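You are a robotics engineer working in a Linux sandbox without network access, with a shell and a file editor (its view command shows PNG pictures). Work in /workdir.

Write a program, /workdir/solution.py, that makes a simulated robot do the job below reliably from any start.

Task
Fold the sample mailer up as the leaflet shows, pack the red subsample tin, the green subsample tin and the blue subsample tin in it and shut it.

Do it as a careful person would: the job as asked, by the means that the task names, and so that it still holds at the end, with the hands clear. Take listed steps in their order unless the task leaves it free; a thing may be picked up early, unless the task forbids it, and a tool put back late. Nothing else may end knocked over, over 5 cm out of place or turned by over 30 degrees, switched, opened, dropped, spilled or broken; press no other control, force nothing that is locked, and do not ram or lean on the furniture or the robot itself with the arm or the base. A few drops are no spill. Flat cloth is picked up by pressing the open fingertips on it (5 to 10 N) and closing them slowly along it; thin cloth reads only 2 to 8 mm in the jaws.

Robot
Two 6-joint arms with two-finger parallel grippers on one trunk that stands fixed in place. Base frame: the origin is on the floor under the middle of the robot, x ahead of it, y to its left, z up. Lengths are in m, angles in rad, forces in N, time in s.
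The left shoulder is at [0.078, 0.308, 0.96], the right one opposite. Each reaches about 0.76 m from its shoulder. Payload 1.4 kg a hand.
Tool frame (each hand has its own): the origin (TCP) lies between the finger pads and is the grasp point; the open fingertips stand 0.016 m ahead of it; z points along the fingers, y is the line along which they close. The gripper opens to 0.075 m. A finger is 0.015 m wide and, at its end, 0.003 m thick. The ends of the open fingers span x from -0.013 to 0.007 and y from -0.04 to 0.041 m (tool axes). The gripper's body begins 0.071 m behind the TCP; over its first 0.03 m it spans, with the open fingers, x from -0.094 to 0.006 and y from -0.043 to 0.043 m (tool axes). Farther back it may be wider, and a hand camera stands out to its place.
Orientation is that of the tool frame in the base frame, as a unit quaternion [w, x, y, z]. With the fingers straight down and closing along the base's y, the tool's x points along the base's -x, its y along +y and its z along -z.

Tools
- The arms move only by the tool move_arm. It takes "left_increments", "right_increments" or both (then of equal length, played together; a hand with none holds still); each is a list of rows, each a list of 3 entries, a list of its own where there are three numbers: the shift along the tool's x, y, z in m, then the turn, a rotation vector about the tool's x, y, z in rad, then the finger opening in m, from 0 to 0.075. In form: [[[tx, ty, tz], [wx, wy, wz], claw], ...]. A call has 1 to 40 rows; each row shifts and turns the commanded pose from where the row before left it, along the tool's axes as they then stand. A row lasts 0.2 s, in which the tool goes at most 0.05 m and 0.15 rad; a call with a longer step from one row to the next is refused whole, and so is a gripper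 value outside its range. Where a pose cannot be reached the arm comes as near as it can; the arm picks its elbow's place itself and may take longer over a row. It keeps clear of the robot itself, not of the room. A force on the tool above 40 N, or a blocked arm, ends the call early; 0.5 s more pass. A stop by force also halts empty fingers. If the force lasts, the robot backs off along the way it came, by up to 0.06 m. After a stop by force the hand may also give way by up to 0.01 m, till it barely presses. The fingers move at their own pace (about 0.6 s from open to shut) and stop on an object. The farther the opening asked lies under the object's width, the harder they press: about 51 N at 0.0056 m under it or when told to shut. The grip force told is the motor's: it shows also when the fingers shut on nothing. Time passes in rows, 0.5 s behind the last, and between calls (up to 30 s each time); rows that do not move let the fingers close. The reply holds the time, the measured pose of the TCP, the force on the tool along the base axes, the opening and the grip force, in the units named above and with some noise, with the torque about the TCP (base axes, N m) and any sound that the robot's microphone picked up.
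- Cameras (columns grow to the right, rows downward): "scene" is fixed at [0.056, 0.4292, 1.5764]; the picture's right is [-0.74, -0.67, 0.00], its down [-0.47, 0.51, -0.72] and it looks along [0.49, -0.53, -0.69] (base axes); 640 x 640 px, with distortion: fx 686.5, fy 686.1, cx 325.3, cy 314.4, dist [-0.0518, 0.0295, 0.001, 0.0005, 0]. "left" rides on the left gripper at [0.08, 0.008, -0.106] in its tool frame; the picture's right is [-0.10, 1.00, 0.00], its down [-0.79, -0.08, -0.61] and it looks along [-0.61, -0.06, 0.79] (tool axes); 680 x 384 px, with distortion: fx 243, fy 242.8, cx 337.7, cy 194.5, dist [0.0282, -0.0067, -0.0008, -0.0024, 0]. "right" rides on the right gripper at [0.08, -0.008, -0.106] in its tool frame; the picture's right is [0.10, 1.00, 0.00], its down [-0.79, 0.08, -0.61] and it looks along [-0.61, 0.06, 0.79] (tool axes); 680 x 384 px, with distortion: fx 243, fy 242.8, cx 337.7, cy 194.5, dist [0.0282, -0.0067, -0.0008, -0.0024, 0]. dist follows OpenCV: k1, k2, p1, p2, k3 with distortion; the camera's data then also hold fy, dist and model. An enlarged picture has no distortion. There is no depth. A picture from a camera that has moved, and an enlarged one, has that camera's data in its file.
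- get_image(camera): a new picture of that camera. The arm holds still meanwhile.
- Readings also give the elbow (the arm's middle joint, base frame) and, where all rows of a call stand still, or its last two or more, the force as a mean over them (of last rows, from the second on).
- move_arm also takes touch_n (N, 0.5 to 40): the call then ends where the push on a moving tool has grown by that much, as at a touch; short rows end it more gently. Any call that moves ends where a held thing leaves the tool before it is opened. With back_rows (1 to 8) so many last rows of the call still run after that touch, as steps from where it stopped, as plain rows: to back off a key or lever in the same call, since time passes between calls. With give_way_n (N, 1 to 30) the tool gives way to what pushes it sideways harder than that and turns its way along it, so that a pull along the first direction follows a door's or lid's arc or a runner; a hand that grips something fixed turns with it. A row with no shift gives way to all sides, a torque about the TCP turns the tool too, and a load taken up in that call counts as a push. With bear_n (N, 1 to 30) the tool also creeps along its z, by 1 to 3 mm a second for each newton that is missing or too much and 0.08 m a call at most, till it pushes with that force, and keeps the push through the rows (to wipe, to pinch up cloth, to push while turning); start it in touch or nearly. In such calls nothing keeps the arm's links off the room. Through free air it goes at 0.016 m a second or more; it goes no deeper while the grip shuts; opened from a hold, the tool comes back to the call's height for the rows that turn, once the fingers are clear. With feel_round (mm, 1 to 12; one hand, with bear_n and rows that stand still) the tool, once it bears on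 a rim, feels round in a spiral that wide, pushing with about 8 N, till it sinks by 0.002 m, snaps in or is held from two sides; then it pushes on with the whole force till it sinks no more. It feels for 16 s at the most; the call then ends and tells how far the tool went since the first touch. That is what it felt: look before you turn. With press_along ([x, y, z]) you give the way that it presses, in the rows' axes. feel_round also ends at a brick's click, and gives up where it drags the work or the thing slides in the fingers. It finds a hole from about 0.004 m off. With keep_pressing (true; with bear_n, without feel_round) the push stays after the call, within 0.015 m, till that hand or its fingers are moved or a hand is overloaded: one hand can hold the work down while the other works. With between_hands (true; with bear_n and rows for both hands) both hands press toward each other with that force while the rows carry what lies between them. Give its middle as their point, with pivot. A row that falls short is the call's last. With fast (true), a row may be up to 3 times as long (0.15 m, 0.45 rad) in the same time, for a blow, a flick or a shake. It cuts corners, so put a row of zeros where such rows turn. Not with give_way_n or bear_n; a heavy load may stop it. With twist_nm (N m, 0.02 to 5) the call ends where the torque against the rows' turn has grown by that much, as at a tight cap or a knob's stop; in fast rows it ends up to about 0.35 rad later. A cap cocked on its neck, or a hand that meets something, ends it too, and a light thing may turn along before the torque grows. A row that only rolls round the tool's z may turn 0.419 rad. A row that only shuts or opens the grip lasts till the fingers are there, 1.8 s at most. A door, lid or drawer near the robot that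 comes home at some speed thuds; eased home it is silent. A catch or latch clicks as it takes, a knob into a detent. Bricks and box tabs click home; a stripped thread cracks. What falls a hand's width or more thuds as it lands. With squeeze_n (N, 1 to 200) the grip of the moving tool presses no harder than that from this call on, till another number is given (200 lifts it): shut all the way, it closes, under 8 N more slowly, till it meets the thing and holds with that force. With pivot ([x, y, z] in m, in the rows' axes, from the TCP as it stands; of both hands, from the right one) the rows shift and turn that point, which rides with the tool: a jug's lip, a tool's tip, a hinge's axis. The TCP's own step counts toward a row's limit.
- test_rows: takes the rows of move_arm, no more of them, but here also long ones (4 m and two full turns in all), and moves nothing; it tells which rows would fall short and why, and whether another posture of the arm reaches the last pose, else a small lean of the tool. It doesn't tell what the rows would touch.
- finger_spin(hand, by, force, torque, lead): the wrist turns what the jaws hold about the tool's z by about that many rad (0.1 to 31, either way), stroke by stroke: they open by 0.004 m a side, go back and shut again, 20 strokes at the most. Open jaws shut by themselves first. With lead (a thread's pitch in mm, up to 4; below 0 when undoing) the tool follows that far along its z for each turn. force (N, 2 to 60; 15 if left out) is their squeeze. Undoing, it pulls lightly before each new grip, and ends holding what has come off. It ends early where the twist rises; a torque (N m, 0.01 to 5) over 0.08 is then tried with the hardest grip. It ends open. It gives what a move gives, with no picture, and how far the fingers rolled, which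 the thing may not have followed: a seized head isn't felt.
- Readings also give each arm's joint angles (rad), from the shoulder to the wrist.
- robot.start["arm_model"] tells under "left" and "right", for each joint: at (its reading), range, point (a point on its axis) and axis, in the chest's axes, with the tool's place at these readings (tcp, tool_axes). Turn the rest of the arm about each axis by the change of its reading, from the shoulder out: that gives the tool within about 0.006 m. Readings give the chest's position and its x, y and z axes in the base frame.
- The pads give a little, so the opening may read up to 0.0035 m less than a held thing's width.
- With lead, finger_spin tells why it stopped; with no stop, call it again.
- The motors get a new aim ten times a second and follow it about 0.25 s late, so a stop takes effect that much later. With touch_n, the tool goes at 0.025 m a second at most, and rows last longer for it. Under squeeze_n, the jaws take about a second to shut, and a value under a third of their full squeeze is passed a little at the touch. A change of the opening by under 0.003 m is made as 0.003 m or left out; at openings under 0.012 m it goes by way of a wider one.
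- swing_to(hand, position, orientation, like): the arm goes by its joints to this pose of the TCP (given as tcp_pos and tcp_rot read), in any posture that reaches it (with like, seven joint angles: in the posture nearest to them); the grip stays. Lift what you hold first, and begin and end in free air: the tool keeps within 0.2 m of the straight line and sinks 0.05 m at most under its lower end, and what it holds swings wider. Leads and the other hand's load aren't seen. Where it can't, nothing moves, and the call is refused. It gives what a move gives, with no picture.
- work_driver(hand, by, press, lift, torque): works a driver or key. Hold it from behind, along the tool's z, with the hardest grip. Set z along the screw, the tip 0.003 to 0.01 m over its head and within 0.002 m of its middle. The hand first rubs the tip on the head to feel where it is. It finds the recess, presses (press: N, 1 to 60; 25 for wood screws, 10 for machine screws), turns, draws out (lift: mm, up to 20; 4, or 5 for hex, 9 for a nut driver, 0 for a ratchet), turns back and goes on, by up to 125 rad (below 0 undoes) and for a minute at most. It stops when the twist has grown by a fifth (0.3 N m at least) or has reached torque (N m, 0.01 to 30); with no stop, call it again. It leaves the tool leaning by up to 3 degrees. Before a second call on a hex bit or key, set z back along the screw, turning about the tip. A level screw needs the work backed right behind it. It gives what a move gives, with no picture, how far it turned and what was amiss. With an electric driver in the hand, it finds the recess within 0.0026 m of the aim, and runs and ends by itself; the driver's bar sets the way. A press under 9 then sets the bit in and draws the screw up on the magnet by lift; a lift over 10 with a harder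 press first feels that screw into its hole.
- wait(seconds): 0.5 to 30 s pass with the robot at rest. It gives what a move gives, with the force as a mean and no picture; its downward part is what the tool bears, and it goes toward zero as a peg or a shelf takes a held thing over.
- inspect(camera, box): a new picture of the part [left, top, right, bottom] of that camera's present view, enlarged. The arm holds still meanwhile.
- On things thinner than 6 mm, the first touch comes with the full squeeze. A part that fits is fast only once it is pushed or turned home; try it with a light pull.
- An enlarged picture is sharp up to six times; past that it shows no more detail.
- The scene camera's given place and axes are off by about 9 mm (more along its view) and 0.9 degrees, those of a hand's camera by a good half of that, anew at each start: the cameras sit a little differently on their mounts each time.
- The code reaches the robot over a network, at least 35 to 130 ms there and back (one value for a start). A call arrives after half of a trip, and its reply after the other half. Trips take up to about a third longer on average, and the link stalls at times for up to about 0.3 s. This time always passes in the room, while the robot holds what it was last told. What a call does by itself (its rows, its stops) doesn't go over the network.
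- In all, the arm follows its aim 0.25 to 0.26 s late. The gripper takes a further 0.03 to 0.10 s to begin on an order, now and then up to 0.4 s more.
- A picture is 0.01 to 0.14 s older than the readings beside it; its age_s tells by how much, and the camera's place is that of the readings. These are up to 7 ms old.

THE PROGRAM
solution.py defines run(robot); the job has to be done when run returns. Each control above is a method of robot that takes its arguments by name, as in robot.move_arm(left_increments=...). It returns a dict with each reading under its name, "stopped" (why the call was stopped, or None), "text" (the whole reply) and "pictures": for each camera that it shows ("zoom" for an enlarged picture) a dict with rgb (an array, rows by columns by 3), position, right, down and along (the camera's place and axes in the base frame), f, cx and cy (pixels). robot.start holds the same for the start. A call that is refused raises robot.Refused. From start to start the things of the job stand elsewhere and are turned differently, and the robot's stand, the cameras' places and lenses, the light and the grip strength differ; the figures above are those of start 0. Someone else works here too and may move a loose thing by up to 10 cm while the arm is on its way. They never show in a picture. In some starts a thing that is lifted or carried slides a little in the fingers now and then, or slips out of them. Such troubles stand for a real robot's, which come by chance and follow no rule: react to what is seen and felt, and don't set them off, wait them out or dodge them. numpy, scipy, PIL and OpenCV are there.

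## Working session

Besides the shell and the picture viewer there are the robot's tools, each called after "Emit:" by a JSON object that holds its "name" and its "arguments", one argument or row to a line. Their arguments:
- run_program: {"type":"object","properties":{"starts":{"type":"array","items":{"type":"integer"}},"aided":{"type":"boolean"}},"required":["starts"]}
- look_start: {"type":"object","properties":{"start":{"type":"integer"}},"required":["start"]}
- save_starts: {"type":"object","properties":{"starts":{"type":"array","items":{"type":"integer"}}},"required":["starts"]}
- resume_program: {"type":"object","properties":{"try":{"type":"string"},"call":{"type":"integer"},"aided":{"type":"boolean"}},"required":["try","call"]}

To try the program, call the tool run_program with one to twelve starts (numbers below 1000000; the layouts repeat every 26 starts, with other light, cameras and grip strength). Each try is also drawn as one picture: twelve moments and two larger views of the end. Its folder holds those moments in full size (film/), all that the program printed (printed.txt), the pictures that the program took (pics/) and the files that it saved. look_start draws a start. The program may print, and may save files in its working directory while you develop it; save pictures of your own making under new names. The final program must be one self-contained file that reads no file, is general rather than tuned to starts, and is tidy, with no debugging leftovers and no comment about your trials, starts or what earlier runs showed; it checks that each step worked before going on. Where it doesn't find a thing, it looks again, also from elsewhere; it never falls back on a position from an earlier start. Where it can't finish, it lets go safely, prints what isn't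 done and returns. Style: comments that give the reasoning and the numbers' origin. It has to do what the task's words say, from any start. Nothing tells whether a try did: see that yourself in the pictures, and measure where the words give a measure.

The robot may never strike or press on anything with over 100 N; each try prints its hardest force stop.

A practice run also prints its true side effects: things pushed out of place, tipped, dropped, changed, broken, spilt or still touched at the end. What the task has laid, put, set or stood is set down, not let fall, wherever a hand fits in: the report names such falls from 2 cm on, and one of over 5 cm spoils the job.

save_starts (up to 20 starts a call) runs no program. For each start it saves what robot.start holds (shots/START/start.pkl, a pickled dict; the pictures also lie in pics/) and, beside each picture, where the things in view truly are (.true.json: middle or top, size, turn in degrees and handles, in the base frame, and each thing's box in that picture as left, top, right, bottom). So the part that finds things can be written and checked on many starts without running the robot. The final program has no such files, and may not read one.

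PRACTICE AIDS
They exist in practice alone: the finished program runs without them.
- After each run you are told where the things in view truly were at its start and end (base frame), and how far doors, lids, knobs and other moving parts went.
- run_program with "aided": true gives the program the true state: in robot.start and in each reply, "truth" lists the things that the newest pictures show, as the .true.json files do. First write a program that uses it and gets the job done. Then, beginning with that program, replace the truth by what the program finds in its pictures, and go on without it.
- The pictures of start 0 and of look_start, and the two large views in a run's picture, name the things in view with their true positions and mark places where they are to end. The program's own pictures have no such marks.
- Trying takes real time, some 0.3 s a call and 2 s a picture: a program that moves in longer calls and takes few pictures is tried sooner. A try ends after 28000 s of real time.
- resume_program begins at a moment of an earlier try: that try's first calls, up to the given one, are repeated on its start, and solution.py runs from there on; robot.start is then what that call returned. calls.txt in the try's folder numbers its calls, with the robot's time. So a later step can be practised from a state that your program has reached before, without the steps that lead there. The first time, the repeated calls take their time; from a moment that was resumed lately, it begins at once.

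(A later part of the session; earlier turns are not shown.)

```bash
cd /workdir && cat src/a_arm.py
```

```text
import itertools
import math
from contextlib import suppress

import cv2
import numpy as np
from scipy.spatial.transform import Rotation

HANDS = ("left", "right")
OTHER = {"left": "right", "right": "left"}
TABLE = 0.740                        # height of the table top (m)
TIP = 0.016                          # the fingertips stand this far ahead of the TCP (m)
DOWN = np.diag([-1.0, 1.0, -1.0])    # fingers straight down, closing along the base's y
UP = np.array([0.0, 0.0, 1.0])


class Trouble(Exception):
    """A step cannot be done, or did not work."""


class OutOfReach(Trouble):
    """A pose lies beyond the arm's joints. Nothing has moved."""


def turn(vector):
    """Rotation matrix of a rotation vector (rad)."""
    return cv2.Rodrigues(np.asarray(vector, float))[0]


def rot(axis, degrees):
    """Rotation matrix about 'x', 'y', 'z' or a unit vector."""
    axis = np.eye(3)["xyz".index(axis)] if isinstance(axis, str) else np.asarray(axis, float)
    return turn(axis * math.radians(degrees))


def rotvec(matrix):
    return Rotation.from_matrix(matrix).as_rotvec()


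def skew(vector):
    """The matrix that takes the cross product with this vector from the left."""
    x, y, z = vector
    return np.array([[0, -z, y], [z, 0, -x], [-y, x, 0]])


def unit(vector):
    return vector / np.linalg.norm(vector, axis=-1, keepdims=True)


def sin(degrees):
    return math.sin(math.radians(degrees))


def cos(degrees):
    return math.cos(math.radians(degrees))


def wrap(degrees):
    return (degrees + 180) % 360 - 180


# ---------------------------------------------------------------- the arms

# Measured on this type of arm, per joint from the shoulder out.
PLAY = np.array([7.3, 24.0, 18.9, 21.0, 17.0, 16.0]) * 1e-3     # friction leaves a joint this far short (rad)
SAG = np.array([-0.9, 4.4, 0.9, 2.5, -1.3, -2.2]) * 1e-3        # its steady offset from the command (rad)
GAIN = np.array([80.0, 80.0, 80.0, 10.0, 10.0, 10.0])           # motor stiffness (N m / rad)
FLEX = np.radians([0.06, 0.051, 0.073, 0.41, 0.44, 0.4])        # give behind the encoder (rad / N m)
BACKLASH = np.radians([-0.157, -0.112, -0.029, -0.038, -0.093, -0.046])

# What differs anew each time, with its spread: six joint zeros, the camera's
# shift and turn on its mount, and the shift and turn of the arm's foot.
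CAL_SPREAD = np.r_[0.02, 0.02, 0.02, 0.07, 0.03, 0.04, [0.008] * 3, [0.008] * 3,
                   0.015, 0.006, 0.006, 0.006, 0.015, 0.002]


class Aim:
    """Where a hand is to be: the point between its fingertips, its axes, its
    opening, and the force that it is to put on what it touches."""

    def __init__(self, tip, axes, opening, push=(0, 0, 0)):
        self.tip, self.axes, self.opening = np.array(tip, float), axes, opening
        self.push = np.array(push, float)

    def but(self, **changes):
        return Aim(**{**vars(self), **changes})

    def shifted(self, by):
        return self.but(tip=self.tip + by)

    def drawn_back(self, distance):
        return self.shifted(-distance * self.axes[:, 2])

    def toward(self, other, share):
        return Aim(self.tip + share * (other.tip - self.tip),
                   self.axes @ turn(share * rotvec(self.axes.T @ other.axes)),
                   self.opening + share * (other.opening - self.opening),
                   self.push + share * (other.push - self.push))


class Arm:
    """One arm: its kinematics as read, and the corrections that give its true pose."""

    JOINTS = [0, 1, 3, 4, 5, 6]     # the third entry of the readings is a fixed dummy

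    def __init__(self, start, hand):
        self.hand = hand
        self.side = 1 if hand == "right" else -1
        model = start["arm_model"][hand]
        chest, origin = np.array(start["chest axes"], float).T, np.array(start["chest position"])
        self.zero = np.array(model["at"])[self.JOINTS]
        self.low, self.high = np.array(model["range"])[self.JOINTS].T
        self.points = np.array(model["point"])[self.JOINTS] @ chest.T + origin
        self.joint_axes = unit(np.array(model["axis"])[self.JOINTS] @ chest.T)
        self.tcp0 = chest @ model["tcp"] + origin
        self.axes0 = Rotation.from_matrix(chest @ np.array(model["tool_axes"]).T).as_matrix()
        self.foot = self.points[0]
        self.cal = np.zeros(18)
        self.sag = SAG.copy()
        self.lead = np.zeros(6)     # side of its play on which each joint lies, -1 to 1
        self.load = np.zeros(6)     # joint torques that the intended push takes
        self.extra = np.zeros(6)    # further torques, learnt from how far the hand lags
        self.read(start)
        self.rest_here(self.width)

    def chain(self, q):
        """TCP, tool axes, Jacobian and joint points of the ideal arm."""
        R, shift = np.eye(3), np.zeros(3)
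        axes, points = np.empty((6, 3)), np.empty((6, 3))
        for i in range(6):
            axes[i], points[i] = R @ self.joint_axes[i], R @ self.points[i] + shift
            R = R @ turn(self.joint_axes[i] * (q[i] - self.zero[i]))
            shift = points[i] - R @ self.points[i]
        tcp = R @ self.tcp0 + shift
        return tcp, R @ self.axes0, np.vstack([np.cross(axes, tcp - points).T, axes.T]), points

    def solve(self, tcp, axes, q, bounds=(-np.inf, np.inf)):
        """Joint angles of the ideal arm for a pose, starting from q, and the miss (m, degrees).

        Where a joint is at its bound, the fingertips keep their place and the hand leans.
        """
        q, (low, high) = np.clip(q, *bounds), bounds
        for _ in range(40):
            at, now, jacobian, _ = self.chain(q)
            error = np.r_[tcp - at + TIP * (axes - now)[:, 2], 0.02 * rotvec(axes @ now.T)]
            jacobian = np.r_[jacobian[:3] - skew(TIP * now[:, 2]) @ jacobian[3:], 0.02 * jacobian[3:]]
            for _ in range(3):
                step = np.linalg.solve(jacobian.T @ jacobian + 1e-6 * np.eye(6), jacobian.T @ error)
                stuck = (q <= low) & (step < 0) | (q >= high) & (step > 0)
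                if not stuck.any():
                    break
                jacobian[:, stuck] = 0
            if np.abs(step).max() < 3e-5:
                break
            q = np.clip(q + step * min(1, 0.3 / np.abs(step).max()), low, high)
        return q, np.linalg.norm(error[:3]), math.degrees(np.linalg.norm(error[3:]) / 0.02)

    def bend(self, q):
        """True minus read joint angles: zeros, backlash, and flex under weight and push."""
        tcp, axes, jacobian, points = self.chain(q)
        centres = np.array([points[1], points[1:3].mean(0), points[2:4].mean(0), points[4], points[5],
                            tcp + axes @ [-0.035, 0, -0.09]])
        mass = np.array([0, 1.2, 1.0, 0.4, 0.4, 0.7])       # rough link masses (kg)
        moment = np.cumsum((mass[:, None] * centres)[::-1], 0)[::-1] - np.cumsum(mass[::-1])[::-1, None] * points
        weight = (np.cross(moment, -9.81 * UP) * jacobian[3:].T).sum(1)
        return self.cal[:6] + BACKLASH * self.lead + FLEX * (weight - self.load)

    def place(self, q_true):
        """True fingertip point and tool axes for true joint angles."""
        tcp, axes, _, _ = self.chain(q_true)
        tilt = turn(self.cal[15:])
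        return tilt @ (tcp + TIP * axes[:, 2] - self.foot) + self.foot + self.cal[12:15], tilt @ axes

    def posture(self, aim, q, margin=0.04, lean=12):
        """Read joint angles that truly bring the hand to an aim, if need be leaning by so many degrees."""
        back = turn(-self.cal[15:])
        axes = back @ aim.axes
        tcp = back @ (aim.tip - self.foot - self.cal[12:15]) + self.foot - TIP * axes[:, 2]
        low, high = self.low + margin, self.high - margin
        low[2] = 0.41 + margin      # near a straight elbow the motors read their own friction as a force stop
        high[3] -= 0.045            # and there the arm model's 6 mm of error make this much at the wrist
        bend = self.bend(q)
        q, miss, self.leant = self.solve(tcp, axes, q + bend, (low + bend, high + bend))
        if miss > 0.0015 or self.leant > lean:
            raise OutOfReach(f"the {self.hand} hand cannot reach {np.round(aim.tip, 3)}")
        return q - self.bend(q)

    def reaches(self, aims, margin=0.06):
        q = self.q
        try:
            for aim in aims:
                q = self.posture(aim, q, margin, lean=0.5)
        except OutOfReach:
            return False
        return True

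    def leaning_back(self, point, lean):
        """Tool axes over a point, the camera toward the shoulder and the hand leaning that way."""
        return rot("z", math.degrees(math.atan2(*(point - self.foot)[1::-1]))) @ rot("y", -lean) @ DOWN

    def pose_in(self, reply):
        w, x, y, z = reply[self.hand + "_tcp_rot"]
        return np.array(reply[self.hand + "_tcp_pos"]), Rotation.from_quat([x, y, z, w]).as_matrix()

    def read(self, reply):
        self.read_pose = self.pose_in(reply)
        self.q_read = self.solve(*self.read_pose, np.array(reply[self.hand + "_joint angles"])[self.JOINTS])[0]
        self.width = reply[self.hand + "_gripper_width"]
        self.grip = reply[self.hand + "_gripper_force"]
        self.force = np.array(reply[self.hand + "_ft_force"])
        self.tip, self.axes = self.place(self.q_read + self.bend(self.q_read))

    def rest_here(self, opening):
        """Take the present pose as command and aim, as the robot does after a stop."""
        self.command, self.q = self.read_pose, self.q_read.copy()
        self.aim = Aim(self.tip, self.axes, opening)

    def command_for(self, aim):
        """The pose to command so that the soft joints come to rest at the aim.

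        Each joint is led by its play in the direction in which it moves, and
        by the deflection that the wanted push takes.
        """
        q = self.posture(aim, self.q)
        _, axes, jacobian, points = self.chain(q)
        self.lead = np.clip(self.lead + (q - self.q) * 8 / PLAY, -1, 1)
        self.load = jacobian.T @ np.r_[aim.push, np.cross(TIP * axes[:, 2], aim.push)] + self.extra
        self.load *= min(1, 0.135 / max(np.abs(self.load / GAIN).max(), 1e-9))     # more lag reads as a blocked arm
        self.q, self.aim = q, aim
        self.play = PLAY.copy()     # the shoulder's friction grows with the reach
        self.play[1] += 0.058 * (np.linalg.norm((points[5] - points[1])[:2]) - 0.35)
        return self.chain(q + self.lead * self.play - self.sag + self.load / GAIN)[:2]

    def effort(self, torques):
        """The force at the fingertips that joint torques stand for (N)."""
        return np.linalg.lstsq(self.chain(self.q)[2].T, torques, rcond=1e-3)[0][:3]

    def learn(self, most):
        """Lean on harder by what the hand lags, up to a force of most newtons."""
        self.extra = self.extra + 0.8 * GAIN * (self.q - self.q_read)
        self.extra *= min(1, most / max(np.linalg.norm(self.effort(self.extra)), 1e-6))

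    def nudge(self):
        """A command that takes the joints that stuck short of the aim the rest of the way."""
        error = self.q - self.q_read
        way = np.sign(error)
        centre = self.q - self.sag + self.load / GAIN
        now = self.solve(*self.command, self.q)[0]
        held = way * (now - centre + error)
        new = np.where(np.abs(error) > np.r_[1, 1, 1, 3, 3, 5] * 1e-3,
                       centre + way * np.maximum(0.9 * self.play, held), now)
        self.lead = np.clip((new - centre) / self.play, -1, 1)
        return self.chain(new)[:2]


class Rig:
    """Moves both arms through aims given in true coordinates."""

    def __init__(self, robot):
        self.robot = robot
        self.arms = {hand: Arm(robot.start, hand) for hand in HANDS}
        self.clicks = 0

    def send(self, poses, **options):
        """Play commanded poses (per hand a list of TCP, axes, opening). Returns why it stopped, or None."""
        rows, ends = {hand: [] for hand in poses}, {hand: [] for hand in poses}
        now = {hand: self.arms[hand].command for hand in poses}
        for step in zip(*poses.values()):
            step = dict(zip(poses, step))
            spin = {hand: rotvec(now[hand][1].T @ step[hand][1]) for hand in poses}
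            parts = max(math.ceil(max(np.linalg.norm(step[hand][0] - now[hand][0]) / 0.049,
                                      np.linalg.norm(spin[hand]) / 0.148, 1)) for hand in poses)
            for hand, (tcp, _, opening) in step.items():
                shift = (tcp - now[hand][0]) / parts
                for _ in range(parts):
                    at, axes = now[hand]
                    rows[hand].append([(axes.T @ shift).tolist(), (spin[hand] / parts).tolist(),
                                       float(np.clip(opening, 0, 0.075))])
                    now[hand] = at + shift, axes @ turn(spin[hand] / parts)
                    ends[hand].append(now[hand])
        for first in range(0, len(next(iter(rows.values()))), 40):
            reply = self.robot.move_arm(**{hand + "_increments": rows[hand][first:first + 40] for hand in rows},
                                        **options)
            for hand in rows:
                self.arms[hand].command = ends[hand][first:first + 40][-1]
            for arm in self.arms.values():
                arm.read(reply)
            self.clicks += str(reply.get("heard")).count("click")
            if any("out of reach" in key for key in reply):
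                for arm in self.arms.values():
                    arm.rest_here(arm.aim.opening)
                raise Trouble("an arm fell short of its way")
            if reply["stopped"]:
                # Any stop makes both arms let up, so the one that only held on has to bear down again.
                holding = {hand: arm.aim for hand, arm in self.arms.items() if hand not in rows and arm.aim.push.any()}
                for arm in self.arms.values():
                    arm.rest_here(arm.aim.opening)
                if "left the tool" not in reply["stopped"]:
                    raise Trouble(reply["stopped"])
                if holding:
                    self.move(holding)
                return reply["stopped"]
        return None

    def move(self, paths, step=0.03, swing=0.12, hold=0, leaning=False, **options):
        """Go through each hand's aims in straight lines, the hands in step."""
        paths = {hand: path if isinstance(path, list) else [path] for hand, path in paths.items()}
        before = {hand: dict(vars(self.arms[hand])) for hand in paths}
        poses, length = {hand: [] for hand in paths}, max(map(len, paths.values()))
        try:
            for i in range(length):
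                legs = {hand: (self.arms[hand].aim, path[min(i, len(path) - 1)]) for hand, path in paths.items()}
                count = max(math.ceil(max(np.linalg.norm(b.tip - a.tip) / step,
                                          np.linalg.norm(rotvec(a.axes.T @ b.axes)) / swing,
                                          np.linalg.norm(b.push - a.push) / 2.5, 1) - 1e-6) for a, b in legs.values())
                marks = list(range(1, count + 1))
                if i == length - 1 and any(np.linalg.norm(b.tip - a.tip) > 0.013 * count for a, b in legs.values()):
                    marks[-1:] = count - 0.4, count - 0.1, count    # stopped abruptly, the arm overshoots and sticks there
                for hand, (a, b) in legs.items():
                    for k in marks:
                        aim = a.toward(b, k / count)
                        if not leaning:
                            self.arms[hand].extra = before[hand]["extra"] * (1 - k / count) * (i == 0)
                        poses[hand].append(self.arms[hand].command_for(aim) + (aim.opening,))
        except OutOfReach:
            for hand in paths:
                vars(self.arms[hand]).update(before[hand])
            raise
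        return self.send({hand: path + path[-1:] * hold for hand, path in poses.items()}, **options)

    def follow(self, hand, path, most=6.0, within=0.006, **options):
        """Keep a hand to a path against an uncertain load: sideways it gives 8 mm for each newton."""
        arm = self.arms[hand]
        for aim in path:
            for _ in range(3):
                stop = self.move({hand: aim}, leaning=True, **options)
                if stop:
                    return stop
                miss = np.linalg.norm(arm.tip - aim.tip)
                arm.learn(most)
                if miss < within:
                    break
        return None

    def crank(self, hand, path, first, last, lead=10.0, most=4.0, **options):
        """Swing a flap along path(angle), never aiming more than lead degrees ahead of the hand.

        A soft arm that aims far ahead cuts the corner and slips off the flap.
        Returns the angle that the hand has got to.
        """
        arm = self.arms[hand]
        angles = np.arange(first, last + lead, 2.0)
        tips = np.array([path(angle).tip for angle in angles])
        now, stalled = first, 0
        while now < last - 3 and stalled < 5:
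            if self.move({hand: path(min(now + lead, last))}, step=0.008, leaning=True, **options):
                break
            arm.learn(most)
            reached = angles[np.linalg.norm(tips - arm.tip, axis=1).argmin()]
            now, stalled = max(now, reached), 0 if reached > now else stalled + 1
        return now

    def travel(self, goals, hold=0):
        """Go to far aims through free air, joint by joint, which never runs into a joint's end."""
        paths = {}
        ends = {hand: self.arms[hand].posture(goal, self.arms[hand].q) for hand, goal in goals.items()}
        count = max(math.ceil(np.abs((ends[hand] - self.arms[hand].q) / [0.1, 0.1, 0.12, 0.13, 0.12, 0.12]).max())
                    for hand in goals)
        for hand, goal in goals.items():
            arm = self.arms[hand]
            between = [arm.q + (ends[hand] - arm.q) * k / count for k in range(1, count)]
            paths[hand] = [Aim(*arm.place(q + arm.bend(q)), goal.opening) for q in between] + [goal]
        starts = {hand: self.arms[hand].q for hand in goals}
        if not self.move(paths, step=0.1, swing=0.3, hold=hold):
            for hand, start in starts.items():      # no two arms sag alike: learn it from the joints that moved
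                arm = self.arms[hand]
                arm.sag = arm.sag + 0.2 * np.clip(arm.q_read - arm.q, -0.03, 0.03) * (np.abs(arm.q - start) > 0.02)

    def jaws(self, hand, opening, rows=3, **options):
        """Work the fingers and leave the arm's command as it is."""
        arm = self.arms[hand]
        arm.aim = arm.aim.but(opening=opening)
        return self.send({hand: [arm.command + (opening,)] * rows}, **options)

    def settle(self, *hands):
        """Take up what friction has left of the way to the aim, to about a millimetre."""
        for _ in range(2):
            arms = [self.arms[hand] for hand in hands]
            poses = {arm.hand: [arm.nudge() + (arm.aim.opening,)] for arm in arms
                     if np.linalg.norm(arm.tip - arm.aim.tip) > 0.001}
            if poses:
                self.send(poses)
```

```bash
cd /workdir && cat src/c_mailer.py && sed -n 1,215p src/e_hands.py
```

```text
# ---------------------------------------------------------------- the mailer

def mirrored(half):
    return half + [(-u, v) for u, v in reversed(half)]


EAR = [(90, 54.5), (132.5, 54.5), (136.7, 58.5), (136.7, 91.5), (112.5, 105.7), (90, 107.3)]

# The blank as measured flat (mm): u runs along the front wall, v toward the lid.
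# Each panel: its parent, the way it extends from its crease, the crease's place that way, its outline.
PANELS = {
    "base": (None, (0, 0), 0, mirrored([(93.2, -51.5), (93.2, 51.5)])),
    "front": ("base", (0, -1), 51.5, mirrored([(90, -109.3), (90, -51.5)])),
    "back": ("base", (0, 1), 51.5, mirrored([(90, 51.5), (90, 109.4)])),
    "lid": ("back", (0, 1), 109.4, mirrored([(81.7, 109.4), (81.7, 209.2)])),
    "tuck": ("lid", (0, 1), 209.2, mirrored([(76.7, 209.2), (76.7, 238), (73.8, 249), (65.7, 257), (55, 260)])),
}
for _hand, _side in (("right", 1), ("left", -1)):
    for _name, _parent, _crease, _outline in (
            ("front ear", "front", 90, [(u, -v) for u, v in reversed(EAR)]),
            ("back ear", "back", 90, EAR),
            ("outer", "base", 93.2, [(93.2, -51.5), (101, -52.7), (151.3, -52.7), (151.3, 52.7), (101, 52.7), (93.2, 51.5)]),
            ("top", f"{_hand} outer", 151.3, [(151.3, -48.5), (158, -48.3), (158, 48.3), (151.3, 48.5)]),
            ("inner", f"{_hand} top", 158, [(158, -48.3), (213.7, -46), (213.7, 46), (158, 48.3)]),
            ("wing", "lid", 81.7, [(81.7, 111.5), (92, 114), (106.4, 123.6), (115.4, 132.1), (130.2, 154.2),
                                   (130.2, 185.7), (81.7, 202)])):
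        PANELS[f"{_hand} {_name}"] = (_parent, (_side, 0), _crease, [(_side * u, v) for u, v in _outline[::_side]])


MIDDLE = np.array([0, 48, 0])       # the flat blank turns in the least room about this point (mm)


def within(outline, points, margin=0.0):
    """Which points (mm) lie in a convex, anticlockwise outline, at least margin from its edge."""
    corners = np.array(outline, float)
    along = unit(np.roll(corners, -1, 0) - corners)
    offset = points[..., None, :2] - corners
    return (along[:, 0] * offset[..., 1] - along[:, 1] * offset[..., 0]).min(-1) > margin


class Mailer:
    """The mailer's pose on the table and the angle of each crease (degrees, 0 is flat)."""

    def __init__(self, centre, yaw, angles=()):
        self.centre, self.yaw = np.array(centre, float), yaw
        self.angles = {**dict.fromkeys(PANELS, 0.0), **dict(angles)}
        self.axes = rot("z", yaw)
        self.frames = {}

    def folded(self, angles):
        return Mailer(self.centre, self.yaw, {**self.angles, **angles})

    def placed(self, other):
        """The same folds where the other one stands."""
        return Mailer(other.centre, other.yaw, self.angles)

    def toward(self, other, share):
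        """Part of the way to another pose, turning about the flat blank's middle."""
        yaw = self.yaw + share * wrap(other.yaw - self.yaw)
        middle = self.at(*MIDDLE) + share * (other.at(*MIDDLE) - self.at(*MIDDLE))
        return Mailer(middle - rot("z", yaw) @ MIDDLE / 1000, yaw, self.angles)

    def corners(self):
        return np.array([self.on(name, *corner) for name in PANELS for corner in PANELS[name][3]])

    def rolled(self, hand):
        """The angle through which a side's inner wall has gone in all."""
        return sum(self.angles[f"{hand} {part}"] for part in ("outer", "top", "inner"))

    def at(self, u, v, z):
        """A point given in mm from the middle of the base, z from the table."""
        return self.centre + self.axes @ [u, v, z] / 1000

    def frame(self, name):
        """Axes and origin that take a panel's flat coordinates to where it now is."""
        if name not in self.frames:
            parent, way, crease, _ = PANELS[name]
            if parent is None:
                self.frames[name] = self.axes, self.centre + UP * CARD / 2
            else:
                axes, origin = self.frame(parent)
                way = np.array([*way, 0.0])
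                fold = rot(np.cross(way, UP), self.angles[name])
                self.frames[name] = axes @ fold, origin + axes @ (way - fold @ way) * crease / 1000
        return self.frames[name]

    def on(self, name, u, v, z=0.0):
        """A point of a panel; z (mm) counts from the card's middle toward the box's inside."""
        axes, origin = self.frame(name)
        return origin + axes @ [u, v, z] / 1000

    def flat(self, name, points):
        """Points in a panel's flat coordinates (mm)."""
        axes, origin = self.frame(name)
        return (points - origin) @ axes * 1000

    def normal(self, name):
        """The way in which a panel folds further."""
        return self.frame(name)[0][:, 2]

    def hand(self, spin=0, lean_u=0, lean_v=0):
        """Tool axes. Unspun, the camera is toward the front wall and the jaws close along u;
        spun by 90 it is toward +u. The hand's body then leans toward +u and toward +v."""
        return self.axes @ rot("x", -lean_v) @ rot("y", lean_u) @ rot("z", spin + 90) @ DOWN


def finger_edges(opening=0.0, length=50):
    """Points on the outer edges of both fingers, from the point between the tips, in tool axes (m)."""
    back = np.arange(0, length + 1, 1.0)
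    thick = np.interp(back, (0, 20, 40, 55), (2.5, 7, 12.5, 22)) + opening * 500
    wide = np.interp(back, (0, 40, 60), (-6, -40, -94))
    return np.concatenate([np.c_[x + 0 * back, side * thick, -back] for x in (6, wide) for side in (1, -1)]) / 1000


def touching(mailer, name, u, v, axes, force=0.0, drag=(0, 0), also=()):
    """The aim at which shut fingers, their tip behind (u, v), just bear on a panel's outer face."""
    frame = mailer.frame(name)[0]
    tip = mailer.on(name, u, v)
    points = mailer.flat(name, tip + finger_edges() @ axes.T)
    over = np.any([within(PANELS[panel][3], points) for panel in (name, *also)], 0)
    return Aim(tip - frame[:, 2] * (points[over, 2].max() / 1000 + CARD / 2), axes, 0.0, frame @ [*drag, force])


# ---------------------------------------------------------------- folding
#
# Card springs back. Measured on this mailer, a crease that was bent to 38, 75, 108, 136 and 160
# degrees comes to rest at 13, 32, 54, 69 and 84, and some 9 degrees further if it was held there for
# five seconds. So every fold is overbent. A long crease takes up to 0.25 N m while the whole mailer
# slides under 0.2 N, so one hand always holds it down. The hands' leans and spins in the tables
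# below lie midway in the corridors where they clear the card, the table and each other.

def jaw_line(axes, way):
    """The direction from the middle of the jaws to the finger that lies more to this way."""
    return axes[:, 1] * np.sign(axes[:, 1] @ way)


def fork(mailer, axes, depth, push, u, opening):
    """The aim that has the near one of two open fingers depth mm under the front wall's edge."""
    tip = mailer.on("front", u, -109.3, -1.4) + depth / 1000 * axes[:, 2]
    lowest = TABLE - 0.001 + 0.006 * abs(axes[2, 0]) + 0.0025 * abs(axes[2, 1])     # grazing the table
    tip -= axes[:, 2] * max(0, lowest - tip[2]) / -axes[2, 2]
    return Aim(tip + jaw_line(axes, mailer.axes[:, 1]) * opening / 2, axes, opening, push)


def astride(mailer, side, point, lean_u, lean_v, opening, finger, push=(0, 0, 0)):
    """The aim that has the outer (1) or inner (-1) finger at a point of a side flap."""
    axes = mailer.hand(0, side * lean_u, lean_v)
    return Aim(point - finger * jaw_line(axes, side * mailer.axes[:, 0]) * opening / 2, axes, opening, push)


# The middles of the flat blank's outer panels (mm).
PRESS_SPOTS = [(0, -80), (0, 232)] + mirrored([(113, -78), (182, 0), (113, 78), (104, 165)])


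class Folder:
    """The two hands' moves on the mailer. Each starts and ends where the hands can see it."""

    def __init__(self, robot):
        self.robot, self.rig = robot, Rig(robot)
        self.arms = self.rig.arms
        self.home = Mailer([0.40, -0.03, TABLE], -90)   # where the mailer is to stand
        self.mailer = None                              # how it was last seen
        self.edge = None                                # x of the table's front edge
        self.holder = None                              # the hand that holds it down
        self.latched = set()
        self.grey = {hand: table_tint([View(robot.start["pictures"][hand])]) for hand in HANDS}

    # -- looking and holding

    def station(self, hand):
        """Where a hand waits: out of the way, with the whole mailer beside the fingers in its picture."""
        side, square = self.arms[hand].side, Mailer(self.home.centre, -90)
        return Aim(square.at(side * 255, -70, 185), square.hand(-side * 10, side * 10, -5), 0.02)

    def stand_back(self, *hands):
        goals = {hand: self.station(hand) for hand in hands
                 if np.linalg.norm(self.arms[hand].aim.tip - self.station(hand).tip) > 0.002}
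        if goals:
            self.rig.travel(goals, hold=1)

    def see(self, hand, points=None):
        """Take a hand camera's picture. Given points, it is enlarged to frame them."""
        arm, start = self.arms[hand], self.robot.start
        if points is None:
            picture = self.robot.get_image(camera=hand)["pictures"][hand]
        else:       # the first picture tells how the camera sits on the hand, and so where the points will show
            box = Sight(arm, start["pictures"][hand], arm.pose_in(start)).view.box_round(points)
            picture = self.robot.inspect(camera=hand, box=box)["pictures"]["zoom"]
        return Sight(arm, picture, arm.read_pose, [hull for each in self.arms.values() for hull in hand_hulls(each, each is arm)])

    def evidence(self, sight):
        return Evidence(sight.view, sight.free, self.grey[sight.arm.hand])

    def look(self, expected=(), stay=()):
        """Measure the mailer anew. The angles just worked on are sought widely about the expected ones."""
        self.stand_back(*(hand for hand in HANDS if hand != self.holder and hand not in stay))
        fit = self.measure(self.mailer.folded(dict(expected)), dict(expected))
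        self.mailer = fit.mailer(fit.x)
        return self.mailer

    def measure(self, guess, expected):
        """Fit the mailer to both cameras' pictures. A right fit has over 75 percent of its edges on
        edges in the pictures, a wrong one mostly under 62; then the mailer is sought up to 0.15 m around."""
        fixed = [f"{hand} {part}" for hand in self.latched for part in ("outer", "top", "inner", "front ear", "back ear")]
        around = [(0, 0, 0), (0, 0, 25), (0, 0, -25)] + [(80 * cos(way), 80 * sin(way), 0) for way in range(0, 360, 60)]
        for starts in (around[:1], around):
            starts, fits = [Mailer(guess.at(u, v, 0), guess.yaw + yaw, guess.angles) for u, v, yaw in starts], []
            evidence = [self.evidence(self.see(hand, np.array([start.corners() for start in starts]))) for hand in HANDS]
            for start in starts:
                fits.append(Fit(evidence, start, expected if len(starts) == 1 else PANELS, fixed).run())
                if fits[-1].agreement() > 0.72:
                    return fits[-1]
        best = max(fits, key=lambda fit: fit.top)
        if best.agreement() < 0.6:
            raise Trouble("the mailer is not seen")
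        return best

    def press_down(self, u, v, lean_u, lean_v, opening, force):
        """Pin the flat card to the table with the left fingertips."""
        mailer, axes = self.mailer, self.mailer.hand(-90, lean_u, lean_v)
        touch = Aim(mailer.at(u, v, 2.8 + 6 * abs(axes[2, 0]) + 2.5 * abs(axes[2, 1])), axes, opening)
        if not self.holder:
            self.rig.travel({"left": touch.shifted(0.06 * UP)})
        elif np.linalg.norm(self.arms["left"].aim.tip - touch.tip) > 0.008:
            self.lift_holder(touch.shifted(0.035 * UP), step=0.01)
        else:
            return
        self.rig.move({"left": touch.shifted(0.007 * UP)}, step=0.008)
        self.rig.settle("left")
        self.rig.move({"left": [touch, touch.but(push=-force * UP)]}, step=0.005)
        self.holder = "left"

    def lift_holder(self, *path, step=0.02):
        hand, self.holder = self.holder, None
        eased = self.arms[hand].aim.but(push=(0, 0, 0))
        self.rig.move({hand: [eased, eased.shifted(0.007 * UP), *path]}, step=step)

    def hold_wall(self, hand, upright=88):
        """Pinch the front wall, stand it up, draw the mailer home and press the wall on the table."""
        if self.holder == hand:
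            return self.mailer
        if self.holder:
            self.let_go()
        side, mailer = self.arms[hand].side, self.mailer

        def pinch(angle, opening=0.0, force=0, height=39, place=mailer):
            axes = rot(place.axes[:, 0], 90 - angle) @ place.hand(side * 90, side * 38)
            return Aim(place.folded({"front": angle}).on("front", side * 56, -51.5 - height), axes, opening, -force * UP)

        # Leaning by over 28 degrees, the hand would come close to the robot's shelf.
        angle = max(mailer.angles["front"], 62)
        astride_it = pinch(angle, 0.044).but(tip=pinch(mailer.angles["front"], height=48).tip)
        self.rig.travel({hand: astride_it.drawn_back(0.05)})
        self.rig.move({hand: astride_it.drawn_back(0.02)}, step=0.015)
        self.rig.settle(hand)
        self.rig.move({hand: astride_it.drawn_back(-0.012)}, step=0.008)
        self.rig.settle(hand)
        self.rig.move({hand: [pinch(angle, 0.02), pinch(angle)]}, hold=4, squeeze_n=200)
        self.holder = hand
        if np.linalg.norm(mailer.centre - self.home.centre) > 0.008 or abs(mailer.yaw - self.home.yaw) > 3:
            self.rig.move({hand: pinch(angle, place=self.home)}, step=0.01, swing=0.04)
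            self.mailer = mailer.placed(self.home)
        self.rig.move({hand: [pinch(to, force=force, place=self.mailer) for to, force in
                              ((angle, 4), ((angle + upright) / 2, 8), (upright, 10), (upright, 18))]}, swing=0.06)
        return self.look({"front": upright})

    def let_go(self):
        hand, self.holder = self.holder, None
        eased = self.arms[hand].aim.but(push=(0, 0, 0))
        opened = eased.but(opening=0.028)
        self.rig.move({hand: eased})
        self.rig.move({hand: opened}, hold=1)
        self.rig.move({hand: [opened.shifted(0.05 * UP),
                              opened.shifted(self.mailer.axes @ [0.12 * self.arms[hand].side, -0.03, 0.07])]})
        if self.latched:
            self.look()
        else:       # the wall springs outward and pushes the mailer back off the outer finger
            self.mailer = Mailer(self.mailer.at(0, 18, 0), self.mailer.yaw, self.mailer.angles)
            self.look({"front": 60})

    def back_off(self):
        """After a mishap, take all load off, open the fingers and draw both hands out the way they point."""
        self.holder = None
        # Leaning apart comes first: the robot refuses any other move of two hands that are very close.
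        loose = {hand: Aim(arm.tip, rot("x", 5 * arm.side) @ arm.axes, min(max(arm.width + 0.012, 0.025), 0.075))
                 for hand, arm in self.arms.items() if np.linalg.norm(arm.tip - self.station(hand).tip) > 0.02}
        for distance in (0, 0.025, 0.06):
            for hand, aim in loose.items():
                with suppress(Trouble, self.robot.Refused):
                    self.rig.move({hand: aim.drawn_back(distance)}, hold=1, squeeze_n=200)

    # -- the flat blank

    def slide(self, goal):
        """Press both hands on the blank and take it as far toward a pose as one stroke can.

        Fingertips grip card little better than the table does. The blank follows them by some
        85 percent, and turns only if they are far apart and each on a small panel.
        """
        mailer = self.mailer

        def way(hand, spot, share):
            arm, aims = self.arms[hand], []
            for part in np.linspace(0, share, 6):
                tip = mailer.toward(goal, part).at(*spot, 3.5)
                lean = np.interp(np.linalg.norm((tip - arm.foot)[:2]), (0.42, 0.62), (0, 34))
                aims.append(Aim(tip, rot("x", arm.side * 10) @ arm.leaning_back(tip, lean), 0))
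            return aims

        def can_go(hand, aims):
            lifted = [aim.shifted(0.04 * UP) for aim in (aims[0], aims[-1])]
            return (min(aim.tip[0] for aim in aims) > max(self.edge + 0.03, 0.29)
                    and self.arms[hand].reaches([lifted[0], *aims[::5], lifted[1]], 0.1))

        def gap(pair):
            return min(left.tip[1] - right.tip[1] for left, right in zip(*pair))

        for share in (1, 0.7, 0.5, 0.35, 0.2):
            ways = [[aims for aims in (way(hand, spot, share) for spot in PRESS_SPOTS) if can_go(hand, aims)]
                    for hand in HANDS]
            pair = max(itertools.product(*ways), key=gap, default=None)
            if pair and gap(pair) > 0.19:
                break
        else:
            raise Trouble("the blank lies out of reach")
        ways = dict(zip(HANDS, pair))
        self.rig.travel({hand: aims[0].shifted(0.04 * UP) for hand, aims in ways.items()})
        self.rig.move({hand: [aims[0].shifted(0.008 * UP), aims[0], aims[0].but(push=-8 * UP)]
                       for hand, aims in ways.items()}, step=0.008)
        self.rig.move({hand: [aim.but(push=-8 * UP + 3 * unit(drag + 1e-9)) for aim, drag in
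                              zip(aims, np.gradient([aim.tip for aim in aims], axis=0))]
                       for hand, aims in ways.items()}, step=0.012)
        self.rig.move({hand: [aims[-1], aims[-1].shifted(0.04 * UP)] for hand, aims in ways.items()})
        self.mailer = mailer.toward(goal, 0.85 * share)
        self.look()
```

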